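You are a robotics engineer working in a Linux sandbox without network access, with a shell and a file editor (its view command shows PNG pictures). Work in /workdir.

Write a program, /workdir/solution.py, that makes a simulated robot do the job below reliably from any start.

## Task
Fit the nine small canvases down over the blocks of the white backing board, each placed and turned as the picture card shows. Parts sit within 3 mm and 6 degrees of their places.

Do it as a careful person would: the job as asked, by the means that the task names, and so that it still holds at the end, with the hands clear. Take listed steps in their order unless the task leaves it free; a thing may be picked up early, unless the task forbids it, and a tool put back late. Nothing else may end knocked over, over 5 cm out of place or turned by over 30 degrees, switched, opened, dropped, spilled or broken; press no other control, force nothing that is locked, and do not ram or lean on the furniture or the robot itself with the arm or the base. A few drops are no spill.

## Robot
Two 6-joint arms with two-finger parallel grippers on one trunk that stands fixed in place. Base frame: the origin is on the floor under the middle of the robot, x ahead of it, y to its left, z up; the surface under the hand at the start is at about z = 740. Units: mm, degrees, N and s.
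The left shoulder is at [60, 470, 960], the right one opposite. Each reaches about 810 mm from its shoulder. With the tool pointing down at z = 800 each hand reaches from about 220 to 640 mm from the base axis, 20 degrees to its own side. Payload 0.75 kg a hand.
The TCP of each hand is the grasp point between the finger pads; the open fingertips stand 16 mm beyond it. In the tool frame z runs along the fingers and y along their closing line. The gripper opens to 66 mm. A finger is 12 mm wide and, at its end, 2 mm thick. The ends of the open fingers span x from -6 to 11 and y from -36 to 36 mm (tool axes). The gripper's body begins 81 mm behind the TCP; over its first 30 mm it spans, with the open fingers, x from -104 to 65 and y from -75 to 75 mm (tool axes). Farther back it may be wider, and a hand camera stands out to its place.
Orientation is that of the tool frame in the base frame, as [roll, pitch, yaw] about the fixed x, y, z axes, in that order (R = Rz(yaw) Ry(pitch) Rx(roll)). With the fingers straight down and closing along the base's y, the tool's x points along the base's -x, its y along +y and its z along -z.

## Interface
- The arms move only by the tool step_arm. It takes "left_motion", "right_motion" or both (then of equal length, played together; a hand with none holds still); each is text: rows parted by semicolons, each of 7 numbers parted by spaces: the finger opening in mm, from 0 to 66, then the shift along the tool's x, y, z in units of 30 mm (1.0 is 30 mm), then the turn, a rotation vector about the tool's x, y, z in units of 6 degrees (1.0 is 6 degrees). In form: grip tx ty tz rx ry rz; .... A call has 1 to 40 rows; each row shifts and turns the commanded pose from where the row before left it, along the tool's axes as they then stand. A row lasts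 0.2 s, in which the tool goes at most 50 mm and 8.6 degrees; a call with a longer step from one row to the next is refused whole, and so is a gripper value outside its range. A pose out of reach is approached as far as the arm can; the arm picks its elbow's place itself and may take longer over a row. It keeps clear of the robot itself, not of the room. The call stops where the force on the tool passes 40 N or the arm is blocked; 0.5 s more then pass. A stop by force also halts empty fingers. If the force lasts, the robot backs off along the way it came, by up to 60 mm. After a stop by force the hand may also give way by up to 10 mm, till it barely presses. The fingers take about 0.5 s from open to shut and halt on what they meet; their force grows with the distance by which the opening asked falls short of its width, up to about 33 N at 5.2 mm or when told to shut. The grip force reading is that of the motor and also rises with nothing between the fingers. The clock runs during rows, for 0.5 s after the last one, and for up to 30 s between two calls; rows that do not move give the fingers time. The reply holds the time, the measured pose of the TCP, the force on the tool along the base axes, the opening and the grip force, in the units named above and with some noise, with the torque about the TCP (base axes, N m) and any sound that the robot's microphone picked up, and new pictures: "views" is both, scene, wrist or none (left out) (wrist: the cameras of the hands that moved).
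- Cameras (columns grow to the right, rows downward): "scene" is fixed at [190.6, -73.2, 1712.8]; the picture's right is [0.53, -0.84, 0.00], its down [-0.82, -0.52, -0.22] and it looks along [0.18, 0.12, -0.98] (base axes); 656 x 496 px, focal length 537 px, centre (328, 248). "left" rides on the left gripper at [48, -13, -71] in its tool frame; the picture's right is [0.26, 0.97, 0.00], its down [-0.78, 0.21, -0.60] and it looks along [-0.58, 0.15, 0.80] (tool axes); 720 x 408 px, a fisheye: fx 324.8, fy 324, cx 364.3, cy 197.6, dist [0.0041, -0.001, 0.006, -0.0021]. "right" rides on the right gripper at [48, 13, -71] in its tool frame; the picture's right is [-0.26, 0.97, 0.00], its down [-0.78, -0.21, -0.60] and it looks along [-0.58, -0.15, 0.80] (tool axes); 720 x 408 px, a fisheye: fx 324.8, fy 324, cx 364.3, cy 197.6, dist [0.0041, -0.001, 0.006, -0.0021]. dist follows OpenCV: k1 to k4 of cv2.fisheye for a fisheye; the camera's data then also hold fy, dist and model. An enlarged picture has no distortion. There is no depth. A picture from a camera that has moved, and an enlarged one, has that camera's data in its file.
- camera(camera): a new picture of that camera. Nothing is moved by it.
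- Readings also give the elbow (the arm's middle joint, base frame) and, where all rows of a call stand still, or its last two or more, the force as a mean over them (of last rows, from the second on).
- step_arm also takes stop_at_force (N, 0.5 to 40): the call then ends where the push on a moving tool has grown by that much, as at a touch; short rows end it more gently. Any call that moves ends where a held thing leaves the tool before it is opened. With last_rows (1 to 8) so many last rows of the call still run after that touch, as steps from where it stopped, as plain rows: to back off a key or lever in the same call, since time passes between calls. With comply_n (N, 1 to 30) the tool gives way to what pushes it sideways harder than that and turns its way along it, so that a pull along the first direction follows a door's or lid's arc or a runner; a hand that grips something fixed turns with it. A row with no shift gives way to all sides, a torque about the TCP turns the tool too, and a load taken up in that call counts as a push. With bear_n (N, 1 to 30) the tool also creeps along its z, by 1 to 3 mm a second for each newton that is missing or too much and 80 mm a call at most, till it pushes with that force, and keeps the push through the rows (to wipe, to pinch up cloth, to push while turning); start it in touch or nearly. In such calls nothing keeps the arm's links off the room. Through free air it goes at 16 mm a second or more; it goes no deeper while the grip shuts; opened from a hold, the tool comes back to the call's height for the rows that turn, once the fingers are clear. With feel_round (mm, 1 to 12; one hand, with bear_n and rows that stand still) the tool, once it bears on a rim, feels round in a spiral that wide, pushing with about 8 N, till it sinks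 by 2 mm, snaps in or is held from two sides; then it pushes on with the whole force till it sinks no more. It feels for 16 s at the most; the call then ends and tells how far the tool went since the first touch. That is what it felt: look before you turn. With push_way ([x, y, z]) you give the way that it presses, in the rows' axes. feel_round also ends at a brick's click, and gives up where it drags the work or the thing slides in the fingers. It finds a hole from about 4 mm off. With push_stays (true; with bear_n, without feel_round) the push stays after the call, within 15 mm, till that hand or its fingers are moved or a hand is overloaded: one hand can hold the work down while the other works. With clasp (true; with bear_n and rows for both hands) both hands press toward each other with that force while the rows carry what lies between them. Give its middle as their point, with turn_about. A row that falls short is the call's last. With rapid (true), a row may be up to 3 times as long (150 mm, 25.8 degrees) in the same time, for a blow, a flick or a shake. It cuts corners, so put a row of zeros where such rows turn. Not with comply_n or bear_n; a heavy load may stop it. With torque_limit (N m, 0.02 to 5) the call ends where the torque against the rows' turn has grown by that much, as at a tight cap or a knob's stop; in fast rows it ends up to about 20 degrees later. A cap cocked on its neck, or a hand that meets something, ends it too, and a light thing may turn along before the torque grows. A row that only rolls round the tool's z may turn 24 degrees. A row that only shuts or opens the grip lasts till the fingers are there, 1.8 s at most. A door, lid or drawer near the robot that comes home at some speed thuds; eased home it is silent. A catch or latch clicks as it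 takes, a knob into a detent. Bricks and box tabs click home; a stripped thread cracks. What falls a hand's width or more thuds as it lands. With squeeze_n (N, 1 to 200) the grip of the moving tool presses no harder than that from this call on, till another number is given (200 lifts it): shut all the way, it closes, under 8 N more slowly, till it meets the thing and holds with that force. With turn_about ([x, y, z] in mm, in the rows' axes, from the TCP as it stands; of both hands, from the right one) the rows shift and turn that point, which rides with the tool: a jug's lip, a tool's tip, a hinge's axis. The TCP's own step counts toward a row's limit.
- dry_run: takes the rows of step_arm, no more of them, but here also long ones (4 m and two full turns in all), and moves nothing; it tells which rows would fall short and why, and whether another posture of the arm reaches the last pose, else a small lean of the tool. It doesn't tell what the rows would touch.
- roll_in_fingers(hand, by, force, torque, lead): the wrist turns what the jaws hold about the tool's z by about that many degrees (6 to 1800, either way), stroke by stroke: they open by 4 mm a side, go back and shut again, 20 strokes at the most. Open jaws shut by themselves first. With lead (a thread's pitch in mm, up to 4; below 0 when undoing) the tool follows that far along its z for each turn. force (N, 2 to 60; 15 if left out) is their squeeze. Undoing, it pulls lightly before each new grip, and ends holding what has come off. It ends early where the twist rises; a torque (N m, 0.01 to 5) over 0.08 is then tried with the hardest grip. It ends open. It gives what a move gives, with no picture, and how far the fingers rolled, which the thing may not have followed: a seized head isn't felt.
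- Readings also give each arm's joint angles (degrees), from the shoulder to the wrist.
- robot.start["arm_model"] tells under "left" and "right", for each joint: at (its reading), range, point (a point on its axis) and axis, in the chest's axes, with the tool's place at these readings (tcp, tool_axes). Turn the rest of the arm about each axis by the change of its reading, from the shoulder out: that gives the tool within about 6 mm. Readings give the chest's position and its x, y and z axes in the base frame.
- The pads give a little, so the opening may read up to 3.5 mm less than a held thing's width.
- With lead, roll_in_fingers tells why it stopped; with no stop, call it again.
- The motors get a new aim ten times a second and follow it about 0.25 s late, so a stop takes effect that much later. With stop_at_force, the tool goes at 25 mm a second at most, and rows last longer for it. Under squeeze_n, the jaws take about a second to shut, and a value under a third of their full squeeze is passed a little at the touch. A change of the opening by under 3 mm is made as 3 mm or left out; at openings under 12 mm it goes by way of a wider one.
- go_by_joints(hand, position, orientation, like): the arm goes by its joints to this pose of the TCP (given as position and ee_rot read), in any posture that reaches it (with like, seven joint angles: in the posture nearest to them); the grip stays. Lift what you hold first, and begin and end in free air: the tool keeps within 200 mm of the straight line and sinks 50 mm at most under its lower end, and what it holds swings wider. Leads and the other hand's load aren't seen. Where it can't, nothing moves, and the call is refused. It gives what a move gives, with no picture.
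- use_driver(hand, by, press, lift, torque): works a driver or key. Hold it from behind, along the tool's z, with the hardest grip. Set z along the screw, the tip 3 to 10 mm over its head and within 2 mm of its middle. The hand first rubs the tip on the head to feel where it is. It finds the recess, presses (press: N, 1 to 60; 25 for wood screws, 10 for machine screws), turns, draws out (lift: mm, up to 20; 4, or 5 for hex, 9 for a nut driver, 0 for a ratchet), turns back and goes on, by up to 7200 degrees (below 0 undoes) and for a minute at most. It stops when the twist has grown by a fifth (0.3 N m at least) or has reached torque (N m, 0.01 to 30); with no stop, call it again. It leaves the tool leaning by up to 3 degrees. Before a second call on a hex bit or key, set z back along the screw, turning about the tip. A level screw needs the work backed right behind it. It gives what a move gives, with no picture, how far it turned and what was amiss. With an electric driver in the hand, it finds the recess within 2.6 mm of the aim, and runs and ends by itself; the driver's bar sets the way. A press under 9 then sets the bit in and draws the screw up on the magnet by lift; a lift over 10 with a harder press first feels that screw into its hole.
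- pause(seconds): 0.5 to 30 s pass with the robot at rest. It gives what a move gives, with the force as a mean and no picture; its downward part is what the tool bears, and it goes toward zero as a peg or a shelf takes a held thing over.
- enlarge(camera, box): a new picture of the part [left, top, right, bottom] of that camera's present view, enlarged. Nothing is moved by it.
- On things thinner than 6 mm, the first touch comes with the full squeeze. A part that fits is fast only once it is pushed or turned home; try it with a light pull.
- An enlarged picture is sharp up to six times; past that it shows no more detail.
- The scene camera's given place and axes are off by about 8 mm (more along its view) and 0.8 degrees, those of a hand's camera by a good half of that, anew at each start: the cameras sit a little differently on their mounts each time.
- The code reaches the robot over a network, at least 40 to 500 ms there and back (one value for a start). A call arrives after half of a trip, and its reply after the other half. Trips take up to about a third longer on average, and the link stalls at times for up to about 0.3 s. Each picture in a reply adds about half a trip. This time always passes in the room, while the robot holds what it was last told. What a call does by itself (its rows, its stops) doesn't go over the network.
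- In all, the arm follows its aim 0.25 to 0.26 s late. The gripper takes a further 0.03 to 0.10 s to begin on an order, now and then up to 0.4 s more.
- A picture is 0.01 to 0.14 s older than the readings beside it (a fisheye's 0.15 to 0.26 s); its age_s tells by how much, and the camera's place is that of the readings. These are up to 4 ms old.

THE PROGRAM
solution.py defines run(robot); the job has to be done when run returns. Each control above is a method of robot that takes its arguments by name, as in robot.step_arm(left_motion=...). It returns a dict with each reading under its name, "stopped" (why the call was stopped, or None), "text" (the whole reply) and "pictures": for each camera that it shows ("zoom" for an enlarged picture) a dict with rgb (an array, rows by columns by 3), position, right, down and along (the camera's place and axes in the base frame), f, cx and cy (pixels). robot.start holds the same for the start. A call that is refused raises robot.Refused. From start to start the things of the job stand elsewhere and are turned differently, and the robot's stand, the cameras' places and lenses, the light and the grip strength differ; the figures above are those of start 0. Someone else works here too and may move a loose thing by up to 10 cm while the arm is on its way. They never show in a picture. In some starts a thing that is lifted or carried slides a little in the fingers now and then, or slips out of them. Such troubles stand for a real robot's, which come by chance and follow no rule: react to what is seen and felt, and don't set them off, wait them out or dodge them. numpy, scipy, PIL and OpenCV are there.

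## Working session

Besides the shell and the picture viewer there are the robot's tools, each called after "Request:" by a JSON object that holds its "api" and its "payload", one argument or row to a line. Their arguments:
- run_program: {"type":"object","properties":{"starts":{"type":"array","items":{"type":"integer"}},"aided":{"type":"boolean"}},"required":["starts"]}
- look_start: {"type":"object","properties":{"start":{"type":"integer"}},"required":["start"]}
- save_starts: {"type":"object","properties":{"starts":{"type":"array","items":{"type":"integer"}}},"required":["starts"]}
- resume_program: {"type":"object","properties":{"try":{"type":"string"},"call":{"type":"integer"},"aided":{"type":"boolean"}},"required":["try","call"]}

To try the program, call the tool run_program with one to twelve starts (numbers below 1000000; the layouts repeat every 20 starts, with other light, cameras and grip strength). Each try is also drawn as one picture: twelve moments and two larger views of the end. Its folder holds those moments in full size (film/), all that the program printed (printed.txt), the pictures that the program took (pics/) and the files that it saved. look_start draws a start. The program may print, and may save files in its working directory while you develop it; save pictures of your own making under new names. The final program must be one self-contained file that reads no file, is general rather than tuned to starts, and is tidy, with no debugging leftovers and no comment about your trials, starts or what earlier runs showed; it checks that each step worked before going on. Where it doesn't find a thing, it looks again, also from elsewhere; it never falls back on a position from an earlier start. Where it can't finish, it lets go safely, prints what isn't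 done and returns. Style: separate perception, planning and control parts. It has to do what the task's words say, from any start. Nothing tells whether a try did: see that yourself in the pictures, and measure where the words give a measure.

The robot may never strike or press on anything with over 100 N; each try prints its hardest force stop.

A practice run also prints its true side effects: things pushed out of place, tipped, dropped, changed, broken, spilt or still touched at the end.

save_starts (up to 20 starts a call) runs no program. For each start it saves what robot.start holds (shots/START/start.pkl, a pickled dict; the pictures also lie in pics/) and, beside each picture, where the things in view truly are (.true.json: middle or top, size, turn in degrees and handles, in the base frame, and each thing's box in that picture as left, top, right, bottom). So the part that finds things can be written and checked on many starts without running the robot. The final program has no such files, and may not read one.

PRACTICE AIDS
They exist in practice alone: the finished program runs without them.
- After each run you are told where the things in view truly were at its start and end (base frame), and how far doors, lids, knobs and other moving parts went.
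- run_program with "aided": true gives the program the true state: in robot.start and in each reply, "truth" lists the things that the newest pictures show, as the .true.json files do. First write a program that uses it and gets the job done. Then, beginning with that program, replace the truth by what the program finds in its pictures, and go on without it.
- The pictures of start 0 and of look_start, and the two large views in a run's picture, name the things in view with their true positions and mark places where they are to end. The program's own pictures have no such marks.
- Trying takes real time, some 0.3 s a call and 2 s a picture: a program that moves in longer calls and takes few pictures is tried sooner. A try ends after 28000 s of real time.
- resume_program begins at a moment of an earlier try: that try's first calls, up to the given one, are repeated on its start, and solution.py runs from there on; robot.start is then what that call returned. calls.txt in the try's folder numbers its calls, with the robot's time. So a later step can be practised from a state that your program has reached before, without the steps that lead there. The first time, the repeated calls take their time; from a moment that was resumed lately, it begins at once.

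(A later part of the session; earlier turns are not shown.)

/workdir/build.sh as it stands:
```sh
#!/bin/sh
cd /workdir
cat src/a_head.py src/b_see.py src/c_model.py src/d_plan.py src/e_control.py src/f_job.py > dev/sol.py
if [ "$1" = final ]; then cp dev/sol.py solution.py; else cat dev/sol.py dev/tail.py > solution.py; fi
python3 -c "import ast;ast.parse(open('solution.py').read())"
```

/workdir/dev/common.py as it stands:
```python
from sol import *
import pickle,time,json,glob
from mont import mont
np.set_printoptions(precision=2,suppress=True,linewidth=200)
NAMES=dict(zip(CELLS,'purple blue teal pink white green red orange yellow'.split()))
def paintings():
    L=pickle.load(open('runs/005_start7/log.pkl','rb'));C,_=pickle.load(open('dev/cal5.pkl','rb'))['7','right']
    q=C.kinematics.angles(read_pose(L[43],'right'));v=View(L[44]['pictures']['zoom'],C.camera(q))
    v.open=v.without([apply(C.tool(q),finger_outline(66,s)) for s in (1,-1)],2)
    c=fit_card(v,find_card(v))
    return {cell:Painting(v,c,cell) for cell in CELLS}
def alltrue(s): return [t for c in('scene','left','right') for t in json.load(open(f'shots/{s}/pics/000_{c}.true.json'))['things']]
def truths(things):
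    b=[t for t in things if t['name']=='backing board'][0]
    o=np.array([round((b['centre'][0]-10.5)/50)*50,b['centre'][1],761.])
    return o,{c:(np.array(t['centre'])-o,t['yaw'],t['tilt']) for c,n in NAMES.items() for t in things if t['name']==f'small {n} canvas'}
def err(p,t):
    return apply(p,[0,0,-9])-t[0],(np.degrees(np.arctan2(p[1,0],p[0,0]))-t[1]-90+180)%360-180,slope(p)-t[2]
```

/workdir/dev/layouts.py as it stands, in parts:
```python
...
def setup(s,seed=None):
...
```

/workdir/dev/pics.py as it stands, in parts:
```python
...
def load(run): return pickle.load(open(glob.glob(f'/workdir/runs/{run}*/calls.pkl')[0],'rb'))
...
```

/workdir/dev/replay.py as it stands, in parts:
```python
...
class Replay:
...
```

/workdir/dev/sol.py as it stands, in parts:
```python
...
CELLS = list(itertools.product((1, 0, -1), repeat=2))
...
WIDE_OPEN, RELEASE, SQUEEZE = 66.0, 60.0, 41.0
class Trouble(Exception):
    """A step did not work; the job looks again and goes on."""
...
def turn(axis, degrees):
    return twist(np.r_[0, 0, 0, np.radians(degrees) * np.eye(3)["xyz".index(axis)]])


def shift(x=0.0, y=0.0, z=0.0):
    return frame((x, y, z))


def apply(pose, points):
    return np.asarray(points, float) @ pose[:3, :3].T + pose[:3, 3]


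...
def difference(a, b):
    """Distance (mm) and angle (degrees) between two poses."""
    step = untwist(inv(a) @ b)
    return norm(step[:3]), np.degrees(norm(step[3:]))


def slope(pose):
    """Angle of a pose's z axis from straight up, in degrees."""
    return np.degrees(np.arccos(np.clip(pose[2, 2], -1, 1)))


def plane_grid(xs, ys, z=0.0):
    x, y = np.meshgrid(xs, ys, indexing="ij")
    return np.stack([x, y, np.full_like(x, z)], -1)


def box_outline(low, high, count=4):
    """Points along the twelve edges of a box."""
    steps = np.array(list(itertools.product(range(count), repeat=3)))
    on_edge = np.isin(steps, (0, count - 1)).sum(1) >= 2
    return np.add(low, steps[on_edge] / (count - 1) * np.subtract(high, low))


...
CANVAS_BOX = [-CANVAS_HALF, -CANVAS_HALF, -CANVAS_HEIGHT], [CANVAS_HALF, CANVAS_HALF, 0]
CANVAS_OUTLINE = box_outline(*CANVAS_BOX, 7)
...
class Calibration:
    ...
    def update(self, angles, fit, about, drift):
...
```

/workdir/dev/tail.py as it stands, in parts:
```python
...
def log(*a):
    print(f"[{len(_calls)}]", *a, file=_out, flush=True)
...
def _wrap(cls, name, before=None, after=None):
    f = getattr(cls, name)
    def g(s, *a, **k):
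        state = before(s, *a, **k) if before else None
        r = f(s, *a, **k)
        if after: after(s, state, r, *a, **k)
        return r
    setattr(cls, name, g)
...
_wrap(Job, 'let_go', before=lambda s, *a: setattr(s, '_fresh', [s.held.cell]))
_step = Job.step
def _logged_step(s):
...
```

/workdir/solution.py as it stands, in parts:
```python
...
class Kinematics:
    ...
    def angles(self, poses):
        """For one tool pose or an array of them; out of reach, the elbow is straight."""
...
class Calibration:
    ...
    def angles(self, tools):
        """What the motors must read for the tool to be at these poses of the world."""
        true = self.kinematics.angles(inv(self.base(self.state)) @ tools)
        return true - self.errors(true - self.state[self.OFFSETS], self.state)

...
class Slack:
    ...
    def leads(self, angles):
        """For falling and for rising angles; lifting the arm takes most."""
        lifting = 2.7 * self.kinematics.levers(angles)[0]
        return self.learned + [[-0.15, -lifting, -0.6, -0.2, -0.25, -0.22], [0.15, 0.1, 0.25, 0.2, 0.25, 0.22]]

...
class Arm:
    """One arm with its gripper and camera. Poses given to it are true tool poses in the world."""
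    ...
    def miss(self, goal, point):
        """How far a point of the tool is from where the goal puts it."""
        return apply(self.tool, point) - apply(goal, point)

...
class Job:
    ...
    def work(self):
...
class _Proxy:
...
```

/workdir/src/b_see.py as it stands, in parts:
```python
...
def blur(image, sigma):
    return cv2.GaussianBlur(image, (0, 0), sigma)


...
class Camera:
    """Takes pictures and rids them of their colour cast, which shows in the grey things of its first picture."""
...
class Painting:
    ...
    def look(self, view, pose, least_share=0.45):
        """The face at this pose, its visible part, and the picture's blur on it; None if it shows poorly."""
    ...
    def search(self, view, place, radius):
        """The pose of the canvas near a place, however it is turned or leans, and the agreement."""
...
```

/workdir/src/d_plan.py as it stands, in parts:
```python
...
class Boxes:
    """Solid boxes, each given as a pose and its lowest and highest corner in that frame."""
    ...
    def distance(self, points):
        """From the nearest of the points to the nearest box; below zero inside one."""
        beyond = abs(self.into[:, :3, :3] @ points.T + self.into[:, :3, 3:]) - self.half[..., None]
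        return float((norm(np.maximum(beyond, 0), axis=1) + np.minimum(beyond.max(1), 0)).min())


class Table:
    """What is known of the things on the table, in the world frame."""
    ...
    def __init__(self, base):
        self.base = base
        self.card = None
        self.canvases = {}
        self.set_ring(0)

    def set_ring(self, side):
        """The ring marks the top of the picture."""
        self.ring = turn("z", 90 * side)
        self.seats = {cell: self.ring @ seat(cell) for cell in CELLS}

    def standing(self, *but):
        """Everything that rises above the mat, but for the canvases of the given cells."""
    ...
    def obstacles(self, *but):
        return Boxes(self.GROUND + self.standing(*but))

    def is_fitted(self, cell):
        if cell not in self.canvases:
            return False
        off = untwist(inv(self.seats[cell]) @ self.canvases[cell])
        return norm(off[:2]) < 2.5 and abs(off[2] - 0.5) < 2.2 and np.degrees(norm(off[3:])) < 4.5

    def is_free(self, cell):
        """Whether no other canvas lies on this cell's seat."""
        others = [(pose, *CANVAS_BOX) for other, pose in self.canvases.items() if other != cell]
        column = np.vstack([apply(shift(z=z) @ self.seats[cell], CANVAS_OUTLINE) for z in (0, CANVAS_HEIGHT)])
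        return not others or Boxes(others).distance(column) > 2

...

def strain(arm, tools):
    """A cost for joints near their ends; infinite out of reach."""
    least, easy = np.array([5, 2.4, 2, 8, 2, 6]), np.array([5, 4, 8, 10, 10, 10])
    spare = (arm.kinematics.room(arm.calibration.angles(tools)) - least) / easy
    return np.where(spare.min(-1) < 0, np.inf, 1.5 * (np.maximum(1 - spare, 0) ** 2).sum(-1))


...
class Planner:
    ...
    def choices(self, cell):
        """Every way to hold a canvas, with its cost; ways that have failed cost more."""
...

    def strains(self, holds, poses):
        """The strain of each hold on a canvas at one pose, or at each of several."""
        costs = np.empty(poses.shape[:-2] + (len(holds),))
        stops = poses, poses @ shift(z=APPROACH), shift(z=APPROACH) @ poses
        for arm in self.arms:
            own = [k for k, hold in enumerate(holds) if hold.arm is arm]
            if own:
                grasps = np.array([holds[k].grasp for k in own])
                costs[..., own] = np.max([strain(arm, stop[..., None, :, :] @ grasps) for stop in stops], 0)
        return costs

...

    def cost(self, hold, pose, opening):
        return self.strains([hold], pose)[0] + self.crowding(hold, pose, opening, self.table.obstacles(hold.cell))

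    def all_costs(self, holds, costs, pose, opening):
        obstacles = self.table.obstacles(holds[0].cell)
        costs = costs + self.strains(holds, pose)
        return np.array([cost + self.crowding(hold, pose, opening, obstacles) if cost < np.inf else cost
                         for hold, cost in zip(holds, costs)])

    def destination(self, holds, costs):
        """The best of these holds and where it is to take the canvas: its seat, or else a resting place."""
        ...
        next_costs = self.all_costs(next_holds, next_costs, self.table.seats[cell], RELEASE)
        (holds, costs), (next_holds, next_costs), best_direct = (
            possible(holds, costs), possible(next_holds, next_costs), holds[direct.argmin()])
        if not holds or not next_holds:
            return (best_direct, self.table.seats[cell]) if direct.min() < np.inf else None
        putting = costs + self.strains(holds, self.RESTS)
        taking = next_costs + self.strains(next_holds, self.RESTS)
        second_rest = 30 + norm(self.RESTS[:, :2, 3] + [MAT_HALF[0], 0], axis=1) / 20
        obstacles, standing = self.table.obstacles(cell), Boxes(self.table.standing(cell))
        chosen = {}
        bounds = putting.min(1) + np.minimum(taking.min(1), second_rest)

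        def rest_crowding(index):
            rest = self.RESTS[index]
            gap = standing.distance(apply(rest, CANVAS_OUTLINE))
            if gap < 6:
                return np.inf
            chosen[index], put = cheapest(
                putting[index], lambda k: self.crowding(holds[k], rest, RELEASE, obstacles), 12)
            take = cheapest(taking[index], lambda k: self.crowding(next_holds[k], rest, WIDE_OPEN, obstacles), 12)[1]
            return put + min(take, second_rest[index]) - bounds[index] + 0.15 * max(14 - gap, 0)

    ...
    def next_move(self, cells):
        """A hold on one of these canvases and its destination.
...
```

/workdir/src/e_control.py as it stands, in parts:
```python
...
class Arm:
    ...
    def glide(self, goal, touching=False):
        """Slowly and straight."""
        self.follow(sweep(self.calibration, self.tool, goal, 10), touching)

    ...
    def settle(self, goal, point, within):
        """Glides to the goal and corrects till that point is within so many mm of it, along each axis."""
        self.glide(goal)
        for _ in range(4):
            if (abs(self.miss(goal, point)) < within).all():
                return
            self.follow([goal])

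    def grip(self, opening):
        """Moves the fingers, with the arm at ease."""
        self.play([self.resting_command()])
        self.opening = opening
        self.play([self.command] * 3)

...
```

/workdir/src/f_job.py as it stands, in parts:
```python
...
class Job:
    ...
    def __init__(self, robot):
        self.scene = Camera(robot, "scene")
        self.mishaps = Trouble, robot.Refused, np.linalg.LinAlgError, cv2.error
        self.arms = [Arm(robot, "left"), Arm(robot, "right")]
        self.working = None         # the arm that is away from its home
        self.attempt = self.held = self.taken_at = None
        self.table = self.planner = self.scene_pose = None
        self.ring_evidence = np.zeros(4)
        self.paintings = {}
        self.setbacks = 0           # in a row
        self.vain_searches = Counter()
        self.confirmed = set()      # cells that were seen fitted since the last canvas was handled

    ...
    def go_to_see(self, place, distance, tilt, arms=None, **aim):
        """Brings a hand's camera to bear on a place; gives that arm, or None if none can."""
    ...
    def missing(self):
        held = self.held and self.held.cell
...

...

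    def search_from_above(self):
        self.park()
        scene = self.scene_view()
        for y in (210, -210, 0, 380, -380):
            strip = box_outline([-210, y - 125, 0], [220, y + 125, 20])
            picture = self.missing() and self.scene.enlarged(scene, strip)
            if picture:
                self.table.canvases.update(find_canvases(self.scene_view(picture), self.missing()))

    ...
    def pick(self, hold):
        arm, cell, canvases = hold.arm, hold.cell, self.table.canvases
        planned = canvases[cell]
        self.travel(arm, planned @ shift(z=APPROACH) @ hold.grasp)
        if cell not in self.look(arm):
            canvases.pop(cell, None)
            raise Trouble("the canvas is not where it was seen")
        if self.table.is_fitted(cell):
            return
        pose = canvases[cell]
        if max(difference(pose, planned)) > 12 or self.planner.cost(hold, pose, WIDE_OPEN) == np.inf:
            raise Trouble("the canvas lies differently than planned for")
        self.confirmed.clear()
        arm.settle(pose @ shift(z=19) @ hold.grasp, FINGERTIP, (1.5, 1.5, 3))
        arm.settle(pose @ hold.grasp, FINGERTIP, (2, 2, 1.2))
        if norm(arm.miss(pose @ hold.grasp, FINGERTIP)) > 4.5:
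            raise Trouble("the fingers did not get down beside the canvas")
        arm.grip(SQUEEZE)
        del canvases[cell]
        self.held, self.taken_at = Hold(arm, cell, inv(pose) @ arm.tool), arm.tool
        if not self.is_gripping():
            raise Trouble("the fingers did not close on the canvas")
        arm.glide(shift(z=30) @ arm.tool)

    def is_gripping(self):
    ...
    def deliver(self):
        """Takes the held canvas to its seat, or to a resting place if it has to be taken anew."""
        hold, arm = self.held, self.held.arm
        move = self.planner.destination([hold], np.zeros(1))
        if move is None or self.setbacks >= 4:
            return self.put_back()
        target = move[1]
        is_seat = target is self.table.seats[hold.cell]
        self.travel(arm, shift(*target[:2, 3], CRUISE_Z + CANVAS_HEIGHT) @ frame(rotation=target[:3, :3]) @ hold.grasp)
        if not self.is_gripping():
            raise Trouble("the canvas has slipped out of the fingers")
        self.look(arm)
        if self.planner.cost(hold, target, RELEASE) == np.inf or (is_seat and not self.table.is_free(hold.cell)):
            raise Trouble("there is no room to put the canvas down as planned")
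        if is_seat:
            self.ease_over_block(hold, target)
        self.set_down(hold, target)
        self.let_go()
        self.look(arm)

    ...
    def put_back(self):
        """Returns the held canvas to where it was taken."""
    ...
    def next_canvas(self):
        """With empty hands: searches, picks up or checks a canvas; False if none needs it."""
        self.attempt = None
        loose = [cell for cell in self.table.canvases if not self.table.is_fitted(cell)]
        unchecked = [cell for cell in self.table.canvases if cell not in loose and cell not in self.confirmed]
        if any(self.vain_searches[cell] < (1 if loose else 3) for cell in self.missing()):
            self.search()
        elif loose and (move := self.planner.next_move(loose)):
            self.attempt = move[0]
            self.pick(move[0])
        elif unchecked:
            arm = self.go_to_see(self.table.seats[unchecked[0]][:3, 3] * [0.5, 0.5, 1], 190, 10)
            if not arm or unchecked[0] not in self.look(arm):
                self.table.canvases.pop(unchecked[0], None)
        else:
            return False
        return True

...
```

```bash
cd /workdir && cat dev/layouts.py; sed -n '/^\[126\] PICK/,/^\[137\]/p' runs/015_start113/log.txt | cut -c1-200; sed -n '/^\[58\] PICK/,/^\[61\]/p;/^\[84\] PICK/,/^\[106\]/p' runs/015_start113/log.txt | cut -c1-200
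```

```text
from common import *
def layout(s):
    o,T=truths(alltrue(s))
    P={}
    for c,(p,yaw,tilt) in T.items():
        R=turn('z',yaw+90)
        if tilt>3:
            d=np.array([p[0]*(abs(p[0])>145),p[1]*(abs(p[1])>285)]);d=unit(np.sign(d))
            R=twist(np.r_[0,0,0,np.radians(tilt)*np.array([-d[1],d[0],0])])@R
        P[c]=shift(*p)@R@shift(z=9)
    return o,P
class Fake:
    def __init__(s,S): s.start=S
def setup(s,seed=None):
    S=pickle.load(open(f'shots/{s}/start.pkl','rb'));o,P=layout(s)
    arms=[Arm(Fake(S),h) for h in('left','right')];base=shift(*-o)
    T=Table(base);T.canvases=P
    T.card=shift(285,-40,100)@frame(rotation=np.array([[.5,0,-.866],[0,1,0],[.866,0,.5]]))
    for a in arms:
        a.locate(base)
        if seed is not None: a.calibration.state[6:12]=np.random.default_rng(seed+(a.hand=='left')).normal(size=6)*[.8,.5,.5,2.5,2,2]
        a.angles=a.kinematics.angles(a.home)
    return o,arms,T,Planner(arms,T)
def lean(g): return round(np.degrees(np.arctan2(g[2,0],-g[2,2])))
if __name__=='__main__':
  import sys
  for s in map(int,sys.argv[1:]):
    try:o,arms,T,Pl=setup(s,s*7)
    except IndexError: continue
    t=time.time();out=[]
    for a in arms:
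        out.append(''.join('-' if viewpoint(a,T.obstacles(),(0,0,0),d,ti,sp) is None else '+' for d,ti,sp in Job.CALIBRATION_VIEWS))
    for k in range(30):
        loose=[c for c in CELLS if not T.is_fitted(c)]
        if not loose: break
        m=Pl.next_move(loose)
        if m is None: out.append('STUCK '+str([NAMES[c] for c in loose]));break
        h,tg=m;a=h.arm
        try:
            g=T.canvases[h.cell]@shift(z=APPROACH)@h.grasp
            n=len(route(a,g,hand_outline(66),T.obstacles()));a.angles=a.calibration.angles(shift(z=30)@T.canvases.pop(h.cell)@h.grasp)
            g=shift(z=35)@tg@h.grasp
            n2=len(route(a,g,np.vstack([hand_outline(50),apply(inv(h.grasp),CANVAS_OUTLINE)]),T.obstacles()));a.angles=a.calibration.angles(g)
        except Trouble:
            out.append('NOROUTE');ps=np.array(sweep(a.calibration,a.tool,g,36));q=a.calibration.angles(ps)
            print(a.angles,q[-1],a.kinematics.room(q).min(0),a.tool[:3,3],g[:3,3],np.array([T.obstacles().distance(apply(p,hand_outline(66))) for p in ps[::4]]))
        T.canvases[h.cell]=tg
        out.append(f"{NAMES[h.cell][:3]}:{a.hand[0]}{lean(h.grasp)}"+('' if tg is T.seats[h.cell] else f"→({tg[0,3]:.0f},{tg[1,3]:.0f})"))
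    print(s,o[:2],round(time.time()-t),' '.join(out),flush=True)
[126] PICK right green [-135.2  166.     9.6] yaw -119.7 slope 0.2 tip [  0.    0.  -12.1] lean -8.0 roll 0.0 side 180.0 t 247.3
[129]   board 77 surprise [ 0.3 -0.4  0.1]
[132]   settle 3 [-0.7  0.5  0.7] rot 0.2
[137]   settle 5 [-1.3 -2.5 -4.2] rot 0.8
[58] PICK left blue [125.3 214.2  11.3] yaw -158.4 slope 0.4 tip [ -0.  -15.  -10.4] lean -24.0 roll 0.0 side 90.0 t 120.9
[61] TROUBLE the canvas lies differently than planned for
[84] PICK left teal [134.1 296.9  11.7] yaw -46.2 slope 0.2 tip [ 15.   -0.  -11.2] lean 16.0 roll 0.0 side 180.0 t 170.0
[87] TROUBLE the canvas lies differently than planned for
[87] PICK left blue [129.6 213.3  11.7] yaw -158.2 slope 0.2 tip [ -0.  -15.  -10.4] lean 24.0 roll 0.0 side -90.0 t 181.8
[90]   settle 1 [0.9 0.  1.5] rot 0.2
[92]   settle 2 [1.  0.5 0.3] rot 0.4
[96] STOPPED stopped in row 9 (left hand): the held thing left the tool; the commanded pose is now the measured one
[97] TROUBLE the left arm stopped: stopped in row 9 (left hand): the held thing left the tool; the commanded pose is now the measured one
[103]   board 120 surprise [-1.7  0.1 -0.4]
[103] SEARCH ['blue']
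[106]  found {'tea': [137, 296, 11], 'whi': [2, 172, 10], 'gre': [-134, 166, 10], 'yel': [13, 291, 10], 'red': [-120, -201, 10], 'ora': [157, -228, 11], 'pur': [68, 68, 19], 'pin': [0, 68, 19], 'blu':
```

```bash
cd /workdir && grep -h "settle" runs/01[45]*/log.txt | awk '{n[$3]++} END{for(k in n) print k,n[k]}' | sort -n; grep "settle 5" runs/01[45]*/log.txt | cut -c6-100; cd dev; cat > t32.py <<'E'
from replay import *
import types
def go(run,lo,hi):
    m=types.ModuleType('x');sys.modules['x']=m
    exec(compile(open(f'/workdir/runs/{run}/solution.py').read(),'solution','exec'),m.__dict__)
    m.print=lambda *a,**k:None
    m._out=open('/dev/null','w');R=Replay(run,hi);job=m.Job(m._Proxy(R));np.set_printoptions(precision=2)
    f=m.Arm.follow
    def g(s,tools,touching=False):
        a=s.angles;want=s.calibration.angles(np.array(tools))[-1];L=s.slack.leads(want)
        f(s,tools,touching)
        if R.k>=lo: print(R.k,len(tools),'go',want-a,'short',want-s.angles,'cmd-got',s.kinematics.angles(s.command)-s.angles,'leads',L[:,1],L[:,2],s.miss(tools[-1],m.FINGERTIP))
    m.Arm.follow=g
    try: job.work()
    except End: print(job.working.angles)
go('015_start113',128,138)
E
python3 t32.py
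```

```text
1 454
2 178
3 93
4 58
5 77
014_start10/log.txt:[52]   settle 5 [-1.2  1.1  0.4] rot 0.6
014_start10/log.txt:[74]   settle 5 [-0.6  0.1 -1.4] rot 0.1
014_start10/log.txt:[216]   settle 5 [1.4 1.1 1.3] rot 0.5
014_start11/log.txt:[134]   settle 5 [ 0.1 -0.7  0. ] rot 0.3
014_start11/log.txt:[209]   settle 5 [-0.2 -1.   0.6] rot 0.1
014_start11/log.txt:[234]   settle 5 [1.1 0.4 0.9] rot 0.2
014_start11/log.txt:[325]   settle 5 [1.1 0.6 1.1] rot 0.2
014_start12/log.txt:[72]   settle 5 [-1.6 -0.7 -2.5] rot 0.4
014_start14/log.txt:[191]   settle 5 [-0.  -0.4  0.5] rot 0.1
014_start14/log.txt:[256]   settle 5 [ 0.2 -1.7  3.2] rot 0.3
014_start14/log.txt:[266]   settle 5 [-0.1  1.1  0.7] rot 0.4
014_start15/log.txt:[114]   settle 5 [-1.5 -1.1  1.7] rot 0.2
014_start15/log.txt:[132]   settle 5 [-0.3 -0.1  0.7] rot 0.2
014_start15/log.txt:[279]   settle 5 [0.5 0.8 0.8] rot 0.1
014_start15/log.txt:[291]   settle 5 [0.8 1.  2.2] rot 0.6
014_start15/log.txt:[316]   settle 5 [-2.2  1.7 -3. ] rot 0.6
014_start16/log.txt:[249]   settle 5 [ 1.8 -1.1  1.1] rot 0.2
014_start17/log.txt:[70]   settle 5 [-0.8  1.9 -2.4] rot 0.4
014_start17/log.txt:[121]   settle 5 [ 0.1  0.2 -1.6] rot 0.2
014_start17/log.txt:[258]   settle 5 [-0.9 -1.3 -2.8] rot 0.2
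014_start18/log.txt:[131]   settle 5 [ 0.  -0.2  0.3] rot 0.2
014_start3/log.txt:[46]   settle 5 [-2.   0.5 -3.5] rot 0.5
014_start3/log.txt:[75]   settle 5 [-2.5  2.2 -3.1] rot 0.8
014_start3/log.txt:[91]   settle 5 [ 0.6 -0.1 -0.1] rot 0.4
014_start3/log.txt:[121]   settle 5 [-1.3 -0.5 -1.9] rot 0.2
014_start3/log.txt:[138]   settle 5 [0.9 1.1 3.4] rot 0.4
014_start3/log.txt:[165]   settle 5 [-1.3 -0.  -0.6] rot 0.2
014_start3/log.txt:[222]   settle 5 [-0.7  1.   1.1] rot 0.4
014_start3/log.txt:[296]   settle 5 [-1.3 -1.9 -3.2] rot 0.3
014_start3/log.txt:[346]   settle 5 [ 0.  -0.1  0. ] rot 0.2
014_start5/log.txt:[94]   settle 5 [-0.4 -1.1 -2.2] rot 0.4
014_start5/log.txt:[196]   settle 5 [-0.1  0.1  1.2] rot 0.1
014_start8/log.txt:[72]   settle 5 [-1.4  0.8 -1.7] rot 0.6
014_start9/log.txt:[53]   settle 5 [0.  0.1 0.5] rot 0.2
014_start9/log.txt:[114]   settle 5 [-1.3 -2.4 -1.9] rot 0.5
014_start9/log.txt:[132]   settle 5 [ 1.7 -1.3  2.1] rot 0.3
015_start100/log.txt:[270]   settle 5 [0.1 0.9 2.3] rot 0.3
015_start102/log.txt:[223]   settle 5 [-0.4  0.5 -0.9] rot 0.3
015_start102/log.txt:[268]   settle 5 [ 0.3  0.8 -0.6] rot 0.3
015_start103/log.txt:[107]   settle 5 [-0.  -0.3  1.5] rot 0.2
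015_start104/log.txt:[194]   settle 5 [-0.3  0.5  0.1] rot 0.6
015_start107/log.txt:[99]   settle 5 [-0.7  0.7 -1.2] rot 0.2
015_start107/log.txt:[283]   settle 5 [-0.8  0.9 -2.1] rot 0.5
015_start109/log.txt:[129]   settle 5 [ 2.4 -1.5  3.3] rot 0.4
015_start109/log.txt:[158]   settle 5 [-0.7  1.3 -0.9] rot 0.4
015_start109/log.txt:[176]   settle 5 [ 1.1 -0.3  1.5] rot 0.4
015_start109/log.txt:[205]   settle 5 [ 0.6 -0.2  0.7] rot 0.3
015_start109/log.txt:[233]   settle 5 [ 0.6 -0.4  1.5] rot 0.1
015_start109/log.txt:[294]   settle 5 [ 1.  -1.1  0.8] rot 0.3
015_start109/log.txt:[308]   settle 5 [-0.3  0.9 -1.1] rot 0.4
015_start111/log.txt:[107]   settle 5 [-1.4 -1.  -2.3] rot 0.7
015_start111/log.txt:[225]   settle 5 [ 0.5 -0.2 -0.5] rot 0.3
015_start111/log.txt:[302]   settle 5 [ 0.5 -0.2  0.3] rot 0.3
015_start113/log.txt:[137]   settle 5 [-1.3 -2.5 -4.2] rot 0.8
015_start113/log.txt:[236]   settle 5 [0.9 1.1 1.5] rot 0.2
015_start113/log.txt:[250]   settle 5 [1.5 1.6 2.7] rot 0.5
015_start113/log.txt:[352]   settle 5 [ 0.2  1.3 -0.9] rot 0.3
015_start113/log.txt:[357]   settle 5 [-0.2 -0.6 -2.5] rot 0.3
015_start113/log.txt:[367]   settle 5 [-0.3  0.3 -2.5] rot 0.1
015_start115/log.txt:[73]   settle 5 [ 0.9 -0.3  2.8] rot 0.2
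015_start115/log.txt:[136]   settle 5 [-1.3 -0.4 -1.3] rot 0.2
015_start115/log.txt:[234]   settle 5 [-2.1 -1.  -2. ] rot 0.5
015_start115/log.txt:[277]   settle 5 [-0.2 -0.5 -2.3] rot 0.2
015_start115/log.txt:[323]   settle 5 [ 1.  -0.9  1.8] rot 0.2
015_start116/log.txt:[94]   settle 5 [ 1.3 -0.1  1.5] rot 0.3
015_start116/log.txt:[162]   settle 5 [ 2.  -3.5  3.2] rot 0.8
015_start116/log.txt:[237]   settle 5 [-1.5  1.2 -2.6] rot 0.4
015_start116/log.txt:[289]   settle 5 [ 0.2 -0.7 -0.3] rot 0.5
015_start117/log.txt:[259]   settle 5 [1.8 1.2 1.1] rot 0.6
015_start117/log.txt:[352]   settle 5 [-0.3 -0.2 -1.4] rot 0.3
015_start117/log.txt:[367]   settle 5 [-0.3 -1.6 -5. ] rot 0.7
015_start117/log.txt:[372]   settle 5 [-0.6 -1.5 -3.3] rot 0.7
015_start117/log.txt:[408]   settle 5 [-1.7 -0.  -3.4] rot 0.3
015_start119/log.txt:[71]   settle 5 [-0.9  1.5 -2.8] rot 0.4
015_start119/log.txt:[131]   settle 5 [-0.2  1.3  0.4] rot 0.4
015_start119/log.txt:[260]   settle 5 [-0.2  0.5 -1.3] rot 0.1
015_start119/log.txt:[402]   settle 5 [-1.1  1.5 -1.9] rot 0.5
128 17 go [ 45.49  91.66 -92.67   0.16  -6.76 -13.43] short [-0.    0.61 -2.3  -0.38  1.27  0.02] cmd-got [ 0.09  0.05 -2.84 -0.17  1.33 -0.2 ] leads [-2.91 -0.56] [-0.54  0.06] [-3.15 -2.73 -5.84]
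130 3 go [ 0.14  2.49 -1.97 -0.55 -0.71  0.18] short [-0.01  0.07 -1.47 -0.08  0.79  0.38] cmd-got [ 0.05 -0.25 -2.25 -0.34  0.57  0.16] leads [-2.92 -0.32] [-0.78  0.06] [-2.15 -3.07 -7.11]
131 1 go [-0.01  0.07 -1.47 -0.08  0.79  0.38] short [-0.01 -0.19 -0.8  -0.19  0.29  0.41] cmd-got [-0.09 -0.47 -1.82 -0.27  0.59 -0.01] leads [-2.92 -0.28] [-1.02  0.06] [-2.3  -2.48 -6.41]
132 1 go [-0.01 -0.19 -0.8  -0.19  0.29  0.41] short [-0.04 -0.16  0.45 -0.11 -0.4  -0.04] cmd-got [-0.12 -3.07 -0.81 -0.42  0.08  0.09] leads [-2.92 -0.4 ] [-1.26  0.06] [-0.72  0.54  0.69]
133 4 go [-0.06  1.37  1.1  -0.12 -2.57 -0.04] short [-0.07 -0.06 -1.    0.15  0.34  0.14] cmd-got [-0.32 -0.46 -0.94 -0.23  0.36  0.13] leads [-3.01 -0.4 ] [-1.02  0.06] [-2.08 -3.18 -6.01]
134 1 go [-0.07 -0.06 -1.    0.15  0.34  0.14] short [ 0.08 -0.01 -0.53 -0.28  0.14  0.34] cmd-got [-0.22 -3.02 -1.55 -0.3   0.38  0.15] leads [-3.01 -0.43] [-1.02 -0.18] [-1.14 -1.76 -3.02]
135 1 go [ 0.08 -0.01 -0.53 -0.28  0.14  0.34] short [-0.11  0.05 -0.45 -0.06  0.3   0.28] cmd-got [-0.03 -1.66 -1.72 -0.34  0.62 -0.12] leads [-3.02 -0.43] [-1.26 -0.18] [-1.64 -0.12 -1.82]
136 1 go [-0.11  0.05 -0.45 -0.06  0.3   0.28] short [-0.07 -0.41  0.56  0.11 -0.46  0.46] cmd-got [-0.33 -0.85 -0.84 -0.08  0.04  0.13] leads [-3.02 -0.43] [-1.4  -0.18] [-0.52 -0.2  -1.51]
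137 1 go [-0.07 -0.41  0.56  0.11 -0.46  0.46] short [-0.01 -0.42  0.09  0.04 -0.48  0.15] cmd-got [-0.3  -3.44 -0.09 -0.14 -0.26  0.25] leads [-3.02 -0.67] [-1.16 -0.18] [-1.32 -2.5  -4.2 ]
138 20 go [-45.76 -94.97  91.66   0.31  10.6   13.14] short [-0.03  0.33 -0.03  0.45  0.2   0.2 ] cmd-got [-0.33 -1.19 -0.14  0.24  0.46 -0.01] leads [-1.52 -0.67] [-1.16 -0.13] [ 0.87 -1.4   0.97]
[-14.5  -19.2  118.59  -0.09  80.18 -14.48]
```

```bash
cd /workdir && python3 - <<'E'
def sub(p,a,b,n=1):
    s=open(p).read(); assert s.count(a)>=1,(p,a); assert n==0 or s.count(a)==n,(p,a,s.count(a)); open(p,'w').write(s.replace(a,b))
B,D,E_,F='src/b_see.py','src/d_plan.py','src/e_control.py','src/f_job.py'
sub(D,'''        self.canvases = {}
        self.set_ring(0)''','''        self.canvases = {}
        self.unclear = []           # places where a canvas may have shifted unseen
        self.set_ring(0)''')
sub(D,'''    def is_fitted(self, cell):''','''    def crowd(self, cell):
        """What this canvas must keep away from when it is set down on the mat."""
        return Boxes(self.standing(cell) + [(shift(*place), [-55, -55, -80], [55, 55, 20]) for place in self.unclear])

    def loose(self):
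        return [cell for cell in self.canvases if not self.is_fitted(cell)]

    def touching(self, cell):
        """The other loose canvases that may lean on this one."""
        box = Boxes([(self.canvases[cell], *CANVAS_BOX)])
        return [other for other in self.loose()
                if other != cell and box.distance(apply(self.canvases[other], CANVAS_OUTLINE)) < 4]

    def is_fitted(self, cell):''')
sub(D,'''def strain(arm, tools):
    """A cost for joints near their ends; infinite out of reach."""''','''def strain(arm, tools, leeway=0.0):
    """A cost for joints near their ends; infinite out of reach."""''')
sub(D,'spare.min(-1) < 0, np.inf','spare.min(-1) < -leeway, np.inf')
sub(D,'def strains(self, holds, poses):','def strains(self, holds, poses, leeway=0.0):')
sub(D,'''                costs[..., own] = np.max([strain(arm, stop[..., None, :, :] @ grasps) for stop in stops], 0)''',
'''                costs[..., own] = np.max([strain(arm, stop[..., None, :, :] @ grasps, leeway) for stop in stops], 0)''')
sub(D,'''    def cost(self, hold, pose, opening):
        return self.strains([hold], pose)[0] + self.crowding(hold, pose, opening, self.table.obstacles(hold.cell))
''','''    def allows(self, hold, pose, opening):
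        """Whether a move that is under way can go on; it may use up some of the margin it was planned with."""
        crowding = self.crowding(hold, pose, opening, self.table.obstacles(hold.cell))
        return self.strains([hold], pose, leeway=0.2)[0] + crowding < np.inf

    def can_put(self, hold, target):
        if target is self.table.seats[hold.cell]:
            is_clear = self.table.is_free(hold.cell)
        else:
            is_clear = self.table.crowd(hold.cell).distance(apply(target, CANVAS_OUTLINE)) > 4
        return is_clear and self.allows(hold, target, RELEASE)
''')
sub(D,'obstacles, standing = self.table.obstacles(cell), Boxes(self.table.standing(cell))','obstacles, crowd = self.table.obstacles(cell), self.table.crowd(cell)')
sub(D,'gap = standing.distance(','gap = crowd.distance(')
sub(E_,'for _ in range(4):\n            if (abs(self.miss','for _ in range(6):\n            if (abs(self.miss')
sub(F,'self.attempt = self.held = self.taken_at = None','self.attempt = self.target = self.held = self.taken_at = None')
sub(F,'''        if max(difference(pose, planned)) > 12 or self.planner.cost(hold, pose, WIDE_OPEN) == np.inf:''',
'''        if max(difference(pose, planned)) > 12 or not self.planner.allows(hold, pose, WIDE_OPEN):''')
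sub(F,'''        arm.grip(SQUEEZE)
        del canvases[cell]''','''        self.table.unclear += [canvases[other][:3, 3] for other in self.table.touching(cell)]
        arm.grip(SQUEEZE)
        del canvases[cell]''')
sub(F,'''        move = self.planner.destination([hold], np.zeros(1))
        if move is None or self.setbacks >= 4:
            return self.put_back()
        target = move[1]
        is_seat = target is self.table.seats[hold.cell]
''','''        if not self.planner.can_put(hold, self.target):
            self.planner.failures.append(self.attempt)
            move = self.planner.destination([hold], np.zeros(1))
            if move is None:
                return self.put_back()
            self.target = move[1]
        if self.setbacks >= 4:
            return self.put_back()
        target = self.target
''')
sub(F,'''        if self.planner.cost(hold, target, RELEASE) == np.inf or (is_seat and not self.table.is_free(hold.cell)):
            raise Trouble("there is no room to put the canvas down as planned")
        if is_seat:''','''        if not self.planner.can_put(hold, target):
            raise Trouble("there is no room to put the canvas down as planned")
        if target is self.table.seats[hold.cell]:''')
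sub(F,'''        arm.glide(shift(z=30) @ arm.tool)
        raise Trouble("the canvas did not go all the way down")''','''        self.table.unclear.append(target[:3, 3])
        arm.glide(shift(z=30) @ arm.tool)
        raise Trouble("the canvas did not go all the way down")''')
sub(F,'''    def search_from_above(self):''','''    def look_afresh(self, place):
        """Forgets the loose canvases round a place and finds them anew."""
        arm = self.go_to_see(place, 200, 10)
        for cell in self.table.loose():
            if norm(self.table.canvases[cell][:3, 3] - place) < 130:
                del self.table.canvases[cell]
        if arm:
            self.look(arm)

    def search_from_above(self):''')
sub(F,'''        loose = [cell for cell in self.table.canvases if not self.table.is_fitted(cell)]
''','''        loose = self.table.loose()
''')
sub(F,'''        if any(self.vain_searches[cell] < (1 if loose else 3) for cell in self.missing()):
            self.search()
        elif loose and (move := self.planner.next_move(loose)):
            self.attempt = move[0]
            self.pick(move[0])
''','''        if self.table.unclear:
            self.look_afresh(self.table.unclear.pop())
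        elif any(self.vain_searches[cell] < (1 if loose else 3) for cell in self.missing()):
            self.search()
        elif loose and (move := self.planner.next_move(loose)):
            self.attempt, self.target = move
            self.pick(self.attempt)
''')
E
./build.sh; cd dev; cat > drops.py <<'E'
"""Monte Carlo: a canvas comes to rest at a random place; is there a move for it?"""
from layouts import *
import multiprocessing as mp,sys
FINE=np.vstack([box_outline(*CANVAS_BOX,13),plane_grid(np.linspace(-25,25,7),np.linspace(-25,25,7),-18).reshape(-1,3)])
def rest(T,cell,rng):
    boxes=[b for b in Table.GROUND+T.standing(cell)]
    B=Boxes(boxes);lo=np.array([inv(i)[:3,3] for i in B.into]);flat=[k for k in range(len(lo)) if abs(B.into[k][2,2]-1)<1e-6 and B.half[k,2]<300]
    def height(pts):
        h=np.full(len(pts),-99.)
        for k in flat:
            q=apply(B.into[k],pts);h=np.where((abs(q[:,:2])<=B.half[k,:2]).all(1),np.maximum(h,lo[k,2]+B.half[k,2]),h)
        return h
    x,y,yaw=rng.uniform(-150,130),rng.uniform(-170,170),rng.uniform(0,360);best=None
    for t in range(0,42,3):
        for a in range(0,360,20) if t else [0]:
            p=shift(x,y,0)@turn('z',a)@turn('y',t)@turn('z',yaw-a)@shift(z=9);pts=apply(p,FINE);z=(height(pts)-pts[:,2]).max()
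            if best is None or z<best[0]-1e-6: best=z,shift(z=z)@p
    return best[1]
def one(seed):
    rng=np.random.default_rng(seed);s=int(rng.choice([0,1,2,3,4,5,6,7,8,9,10,12,13,14,15,16,18,19]))
    try:o,arms,T,Pl=setup(s,seed)
    except IndexError: return None
    cell=CELLS[rng.integers(9)]
    n=rng.integers(0,9);others=[c for c in CELLS if c!=cell];rng.shuffle(others)
    T.canvases={c:T.seats[c] for c in others[:n]}
    p=rest(T,cell,rng);T.canvases[cell]=p
    holds,costs=Pl.choices(cell);c=Pl.all_costs(holds,costs,p,WIDE_OPEN);m=Pl.destination(holds,c) if c.min()<np.inf else None
    return seed,s,o[:2],n,p[:3,3],round(slope(p)),(c<np.inf).sum(),m is not None
if __name__=='__main__':
    with mp.Pool(2) as P: R=[r for r in P.map(one,range(int(sys.argv[1]))) if r]
    print(len(R),sum(not r[-1] for r in R))
    for r in R:
        if not r[-1]: print(r)
E
cd ..; time python3 dev/drops.py 200
```

```text
182 6
(36, 6, array([500.,   0.]), np.int64(3), array([-6.9 , 12.05, 36.  ]), 0, np.int64(18), False)
(64, 9, array([450., -50.]), np.int64(7), array([127.66,  43.27,  15.83]), 12, np.int64(0), False)
(136, 19, array([500.,   0.]), np.int64(5), array([ -8.27, 151.5 ,   9.  ]), 0, np.int64(159), False)
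(172, 6, array([500.,   0.]), np.int64(6), array([-43.02, -27.95,  34.67]), 24, np.int64(19), False)
(174, 6, array([500.,   0.]), np.int64(0), array([89.17, 61.66, 27.48]), 15, np.int64(0), False)
(179, 19, array([500.,   0.]), np.int64(1), array([ 99.59, -36.53,  23.82]), 24, np.int64(0), False)
real	0m24.303s
user	0m45.162s
sys	0m0.932s
```

```bash
cd /workdir && python3 - <<'E'
def sub(p,a,b,n=1):
    s=open(p).read(); assert s.count(a)>=1,(p,a); assert n==0 or s.count(a)==n,(p,a,s.count(a)); open(p,'w').write(s.replace(a,b))
F='src/f_job.py'
sub(F,'''            self.pick(self.attempt)
''','''            self.pick(self.attempt)
        elif stuck := [cell for cell in loose if self.vain_searches[cell] < 2]:
            self.vain_searches.update(stuck)
            self.table.unclear += [self.table.canvases[cell][:3, 3] for cell in stuck]
''')
sub('dev/tail.py','''_step = Job.step''','''_wrap(Job, 'look_afresh', before=lambda s, p: log('AFRESH', p))
_step = Job.step''')
E
./build.sh; cat > dev/extremes.py <<'E'
from common import *
import sys
rows=[]
for f in sorted(glob.glob('shots/*/start.pkl'),key=lambda f:int(f.split('/')[1])):
    n=int(f.split('/')[1]);S=pickle.load(open(f,'rb'));R=type('R',(),{'start':S})
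    r=[n]
    for c in('left','right','scene'):
        rgb=np.float32(S['pictures'][c]['rgb']);g=Camera(R,c).gains;L=rgb.mean(-1)
        inner=L[20:250,150:570]
        hf=inner-cv2.medianBlur(inner,3);gr=np.hypot(*np.gradient(blur(inner,.5)));gr2=np.hypot(*np.gradient(blur(inner,2)))
        r+=[g[2]/g[0],np.percentile(inner,85),(rgb[20:250,150:570].max(-1)>=254).mean(),np.mean(np.minimum(abs(hf),6)),np.percentile(gr,99.5)/np.percentile(gr2,99.5)]
    r+=[S['pictures']['scene']['position'][1]]
    rows.append(r)
A=np.array(rows);names='cast bright clip noise sharp'.split()
lo=int(sys.argv[1])
for j,nm in enumerate(names):
    for lab,cols in(('hand',[1+j,6+j]),('scene',[11+j])):
        mx,mn=A[:,cols].max(1),A[:,cols].min(1);old=A[:,0]<19;new=A[:,0]>=lo
        print(nm,lab,'old',np.round([mn[old].min(),mx[old].max()],2),'low',[(int(A[new][i,0]),round(float(mn[new][i]),2)) for i in np.argsort(mn[new])[:3]],'high',[(int(A[new][i,0]),round(float(mx[new][i]),2)) for i in np.argsort(-mx[new])[:3]])
print('side cameras',[(int(a[0]),int(a[-1])) for a in A if abs(a[-1])>600 and a[0]>=lo])
E
```

```text
(no output)
```

Request:
{"api": "save_starts", "payload": {
  "starts": [220,221,222,223,224,225,226,227,228,229,230,231,232,233,234,235,236,237,238,239]
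}}

```text
shots/220: start.pkl, pics/000_scene.true.json, pics/000_right.true.json, pics/000_left.true.json
shots/221: start.pkl, pics/000_scene.true.json, pics/000_right.true.json, pics/000_left.true.json
shots/222: start.pkl, pics/000_scene.true.json, pics/000_right.true.json, pics/000_left.true.json
shots/223: start.pkl, pics/000_scene.true.json, pics/000_right.true.json, pics/000_left.true.json
shots/224: start.pkl, pics/000_scene.true.json, pics/000_right.true.json, pics/000_left.true.json
shots/225: start.pkl, pics/000_scene.true.json, pics/000_right.true.json, pics/000_left.true.json
shots/226: start.pkl, pics/000_scene.true.json, pics/000_right.true.json, pics/000_left.true.json
shots/227: start.pkl, pics/000_scene.true.json, pics/000_right.true.json, pics/000_left.true.json
shots/228: start.pkl, pics/000_scene.true.json, pics/000_right.true.json, pics/000_left.true.json
shots/229: start.pkl, pics/000_scene.true.json, pics/000_right.true.json, pics/000_left.true.json
shots/230: start.pkl, pics/000_scene.true.json, pics/000_right.true.json, pics/000_left.true.json
shots/231: start.pkl, pics/000_scene.true.json, pics/000_right.true.json, pics/000_left.true.json
shots/232: start.pkl, pics/000_scene.true.json, pics/000_right.true.json, pics/000_left.true.json
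shots/233: start.pkl, pics/000_scene.true.json, pics/000_right.true.json, pics/000_left.true.json
shots/234: start.pkl, pics/000_scene.true.json, pics/000_right.true.json, pics/000_left.true.json
shots/235: start.pkl, pics/000_scene.true.json, pics/000_right.true.json, pics/000_left.true.json
shots/236: start.pkl, pics/000_scene.true.json, pics/000_right.true.json, pics/000_left.true.json
shots/237: start.pkl, pics/000_scene.true.json, pics/000_right.true.json, pics/000_left.true.json
shots/238: start.pkl, pics/000_scene.true.json, pics/000_right.true.json, pics/000_left.true.json
shots/239: start.pkl, pics/000_scene.true.json, pics/000_right.true.json, pics/000_left.true.json
```

Request:
{"api": "save_starts", "payload": {
  "starts": [240,241,242,243,244,245,246,247,248,249,250,251,252,253,254,255,256,257,258,259]
}}

```text
shots/240: start.pkl, pics/000_scene.true.json, pics/000_right.true.json, pics/000_left.true.json
shots/241: start.pkl, pics/000_scene.true.json, pics/000_right.true.json, pics/000_left.true.json
shots/242: start.pkl, pics/000_scene.true.json, pics/000_right.true.json, pics/000_left.true.json
shots/243: start.pkl, pics/000_scene.true.json, pics/000_right.true.json, pics/000_left.true.json
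shots/244: start.pkl, pics/000_scene.true.json, pics/000_right.true.json, pics/000_left.true.json
shots/245: start.pkl, pics/000_scene.true.json, pics/000_right.true.json, pics/000_left.true.json
shots/246: start.pkl, pics/000_scene.true.json, pics/000_right.true.json, pics/000_left.true.json
shots/247: start.pkl, pics/000_scene.true.json, pics/000_right.true.json, pics/000_left.true.json
shots/248: start.pkl, pics/000_scene.true.json, pics/000_right.true.json, pics/000_left.true.json
shots/249: start.pkl, pics/000_scene.true.json, pics/000_right.true.json, pics/000_left.true.json
shots/250: start.pkl, pics/000_scene.true.json, pics/000_right.true.json, pics/000_left.true.json
shots/251: start.pkl, pics/000_scene.true.json, pics/000_right.true.json, pics/000_left.true.json
shots/252: start.pkl, pics/000_scene.true.json, pics/000_right.true.json, pics/000_left.true.json
shots/253: start.pkl, pics/000_scene.true.json, pics/000_right.true.json, pics/000_left.true.json
shots/254: start.pkl, pics/000_scene.true.json, pics/000_right.true.json, pics/000_left.true.json
shots/255: start.pkl, pics/000_scene.true.json, pics/000_right.true.json, pics/000_left.true.json
shots/256: start.pkl, pics/000_scene.true.json, pics/000_right.true.json, pics/000_left.true.json
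shots/257: start.pkl, pics/000_scene.true.json, pics/000_right.true.json, pics/000_left.true.json
shots/258: start.pkl, pics/000_scene.true.json, pics/000_right.true.json, pics/000_left.true.json
shots/259: start.pkl, pics/000_scene.true.json, pics/000_right.true.json, pics/000_left.true.json
```

Request:
{"api": "save_starts", "payload": {
  "starts": [260,261,262,263,264,265,266,267,268,269,270,271,272,273,274,275,276,277,278,279]
}}

```text
shots/260: start.pkl, pics/000_scene.true.json, pics/000_right.true.json, pics/000_left.true.json
shots/261: start.pkl, pics/000_scene.true.json, pics/000_right.true.json, pics/000_left.true.json
shots/262: start.pkl, pics/000_scene.true.json, pics/000_right.true.json, pics/000_left.true.json
shots/263: start.pkl, pics/000_scene.true.json, pics/000_right.true.json, pics/000_left.true.json
shots/264: start.pkl, pics/000_scene.true.json, pics/000_right.true.json, pics/000_left.true.json
shots/265: start.pkl, pics/000_scene.true.json, pics/000_right.true.json, pics/000_left.true.json
shots/266: start.pkl, pics/000_scene.true.json, pics/000_right.true.json, pics/000_left.true.json
shots/267: start.pkl, pics/000_scene.true.json, pics/000_right.true.json, pics/000_left.true.json
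shots/268: start.pkl, pics/000_scene.true.json, pics/000_right.true.json, pics/000_left.true.json
shots/269: start.pkl, pics/000_scene.true.json, pics/000_right.true.json, pics/000_left.true.json
shots/270: start.pkl, pics/000_scene.true.json, pics/000_right.true.json, pics/000_left.true.json
shots/271: start.pkl, pics/000_scene.true.json, pics/000_right.true.json, pics/000_left.true.json
shots/272: start.pkl, pics/000_scene.true.json, pics/000_right.true.json, pics/000_left.true.json
shots/273: start.pkl, pics/000_scene.true.json, pics/000_right.true.json, pics/000_left.true.json
shots/274: start.pkl, pics/000_scene.true.json, pics/000_right.true.json, pics/000_left.true.json
shots/275: start.pkl, pics/000_scene.true.json, pics/000_right.true.json, pics/000_left.true.json
shots/276: start.pkl, pics/000_scene.true.json, pics/000_right.true.json, pics/000_left.true.json
shots/277: start.pkl, pics/000_scene.true.json, pics/000_right.true.json, pics/000_left.true.json
shots/278: start.pkl, pics/000_scene.true.json, pics/000_right.true.json, pics/000_left.true.json
shots/279: start.pkl, pics/000_scene.true.json, pics/000_right.true.json, pics/000_left.true.json
```

Request:
{"api": "save_starts", "payload": {
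  "starts": [280,281,282,283,284,285,286,287,288,289,290,291,292,293,294,295,296,297,298,299]
}}

```text
shots/280: start.pkl, pics/000_scene.true.json, pics/000_right.true.json, pics/000_left.true.json
shots/281: start.pkl, pics/000_scene.true.json, pics/000_right.true.json, pics/000_left.true.json
shots/282: start.pkl, pics/000_scene.true.json, pics/000_right.true.json, pics/000_left.true.json
shots/283: start.pkl, pics/000_scene.true.json, pics/000_right.true.json, pics/000_left.true.json
shots/284: start.pkl, pics/000_scene.true.json, pics/000_right.true.json, pics/000_left.true.json
shots/285: start.pkl, pics/000_scene.true.json, pics/000_right.true.json, pics/000_left.true.json
shots/286: start.pkl, pics/000_scene.true.json, pics/000_right.true.json, pics/000_left.true.json
shots/287: start.pkl, pics/000_scene.true.json, pics/000_right.true.json, pics/000_left.true.json
shots/288: start.pkl, pics/000_scene.true.json, pics/000_right.true.json, pics/000_left.true.json
shots/289: start.pkl, pics/000_scene.true.json, pics/000_right.true.json, pics/000_left.true.json
shots/290: start.pkl, pics/000_scene.true.json, pics/000_right.true.json, pics/000_left.true.json
shots/291: start.pkl, pics/000_scene.true.json, pics/000_right.true.json, pics/000_left.true.json
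shots/292: start.pkl, pics/000_scene.true.json, pics/000_right.true.json, pics/000_left.true.json
shots/293: start.pkl, pics/000_scene.true.json, pics/000_right.true.json, pics/000_left.true.json
shots/294: start.pkl, pics/000_scene.true.json, pics/000_right.true.json, pics/000_left.true.json
shots/295: start.pkl, pics/000_scene.true.json, pics/000_right.true.json, pics/000_left.true.json
shots/296: start.pkl, pics/000_scene.true.json, pics/000_right.true.json, pics/000_left.true.json
shots/297: start.pkl, pics/000_scene.true.json, pics/000_right.true.json, pics/000_left.true.json
shots/298: start.pkl, pics/000_scene.true.json, pics/000_right.true.json, pics/000_left.true.json
shots/299: start.pkl, pics/000_scene.true.json, pics/000_right.true.json, pics/000_left.true.json
```

```bash
cd /workdir && python3 dev/extremes.py 200
```

```text
cast hand old [0.99 1.22] low [(244, 0.92), (257, 0.93), (245, 0.94)] high [(281, 1.3), (211, 1.27), (208, 1.27)]
cast scene old [0.91 1.17] low [(244, 0.9), (287, 0.91), (205, 0.93)] high [(248, 1.37), (235, 1.31), (243, 1.28)]
bright hand old [154.33 254.33] low [(277, 159.67), (281, 160.67), (265, 163.0)] high [(202, 253.67), (205, 252.67), (209, 252.67)]
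bright scene old [170.67 242.33] low [(277, 143.33), (268, 166.33), (294, 166.33)] high [(205, 255.0), (286, 246.0), (297, 244.0)]
clip hand old [0.   0.28] low [(201, 0.0), (202, 0.0), (204, 0.0)] high [(202, 0.46), (216, 0.3), (209, 0.24)]
clip scene old [0.   0.15] low [(220, 0.0), (217, 0.0), (262, 0.0)] high [(205, 0.54), (243, 0.18), (209, 0.17)]
noise hand old [0.51 1.48] low [(258, 0.46), (227, 0.47), (211, 0.48)] high [(218, 1.49), (245, 1.44), (203, 1.4)]
noise scene old [1.27 2.21] low [(287, 1.06), (283, 1.18), (243, 1.2)] high [(233, 2.3), (239, 2.2), (227, 2.16)]
sharp hand old [1.62 2.14] low [(284, 1.52), (263, 1.6), (223, 1.6)] high [(250, 2.17), (205, 2.15), (287, 2.12)]
sharp scene old [2.28 3.39] low [(243, 2.35), (221, 2.36), (232, 2.4)] high [(201, 3.5), (246, 3.47), (266, 3.4)]
side cameras [(204, 698), (209, -944), (216, 935), (217, -624), (229, -935), (237, 947), (240, 699), (241, 890), (251, -677), (252, -1319), (256, 835), (268, 816), (273, -781)]
```

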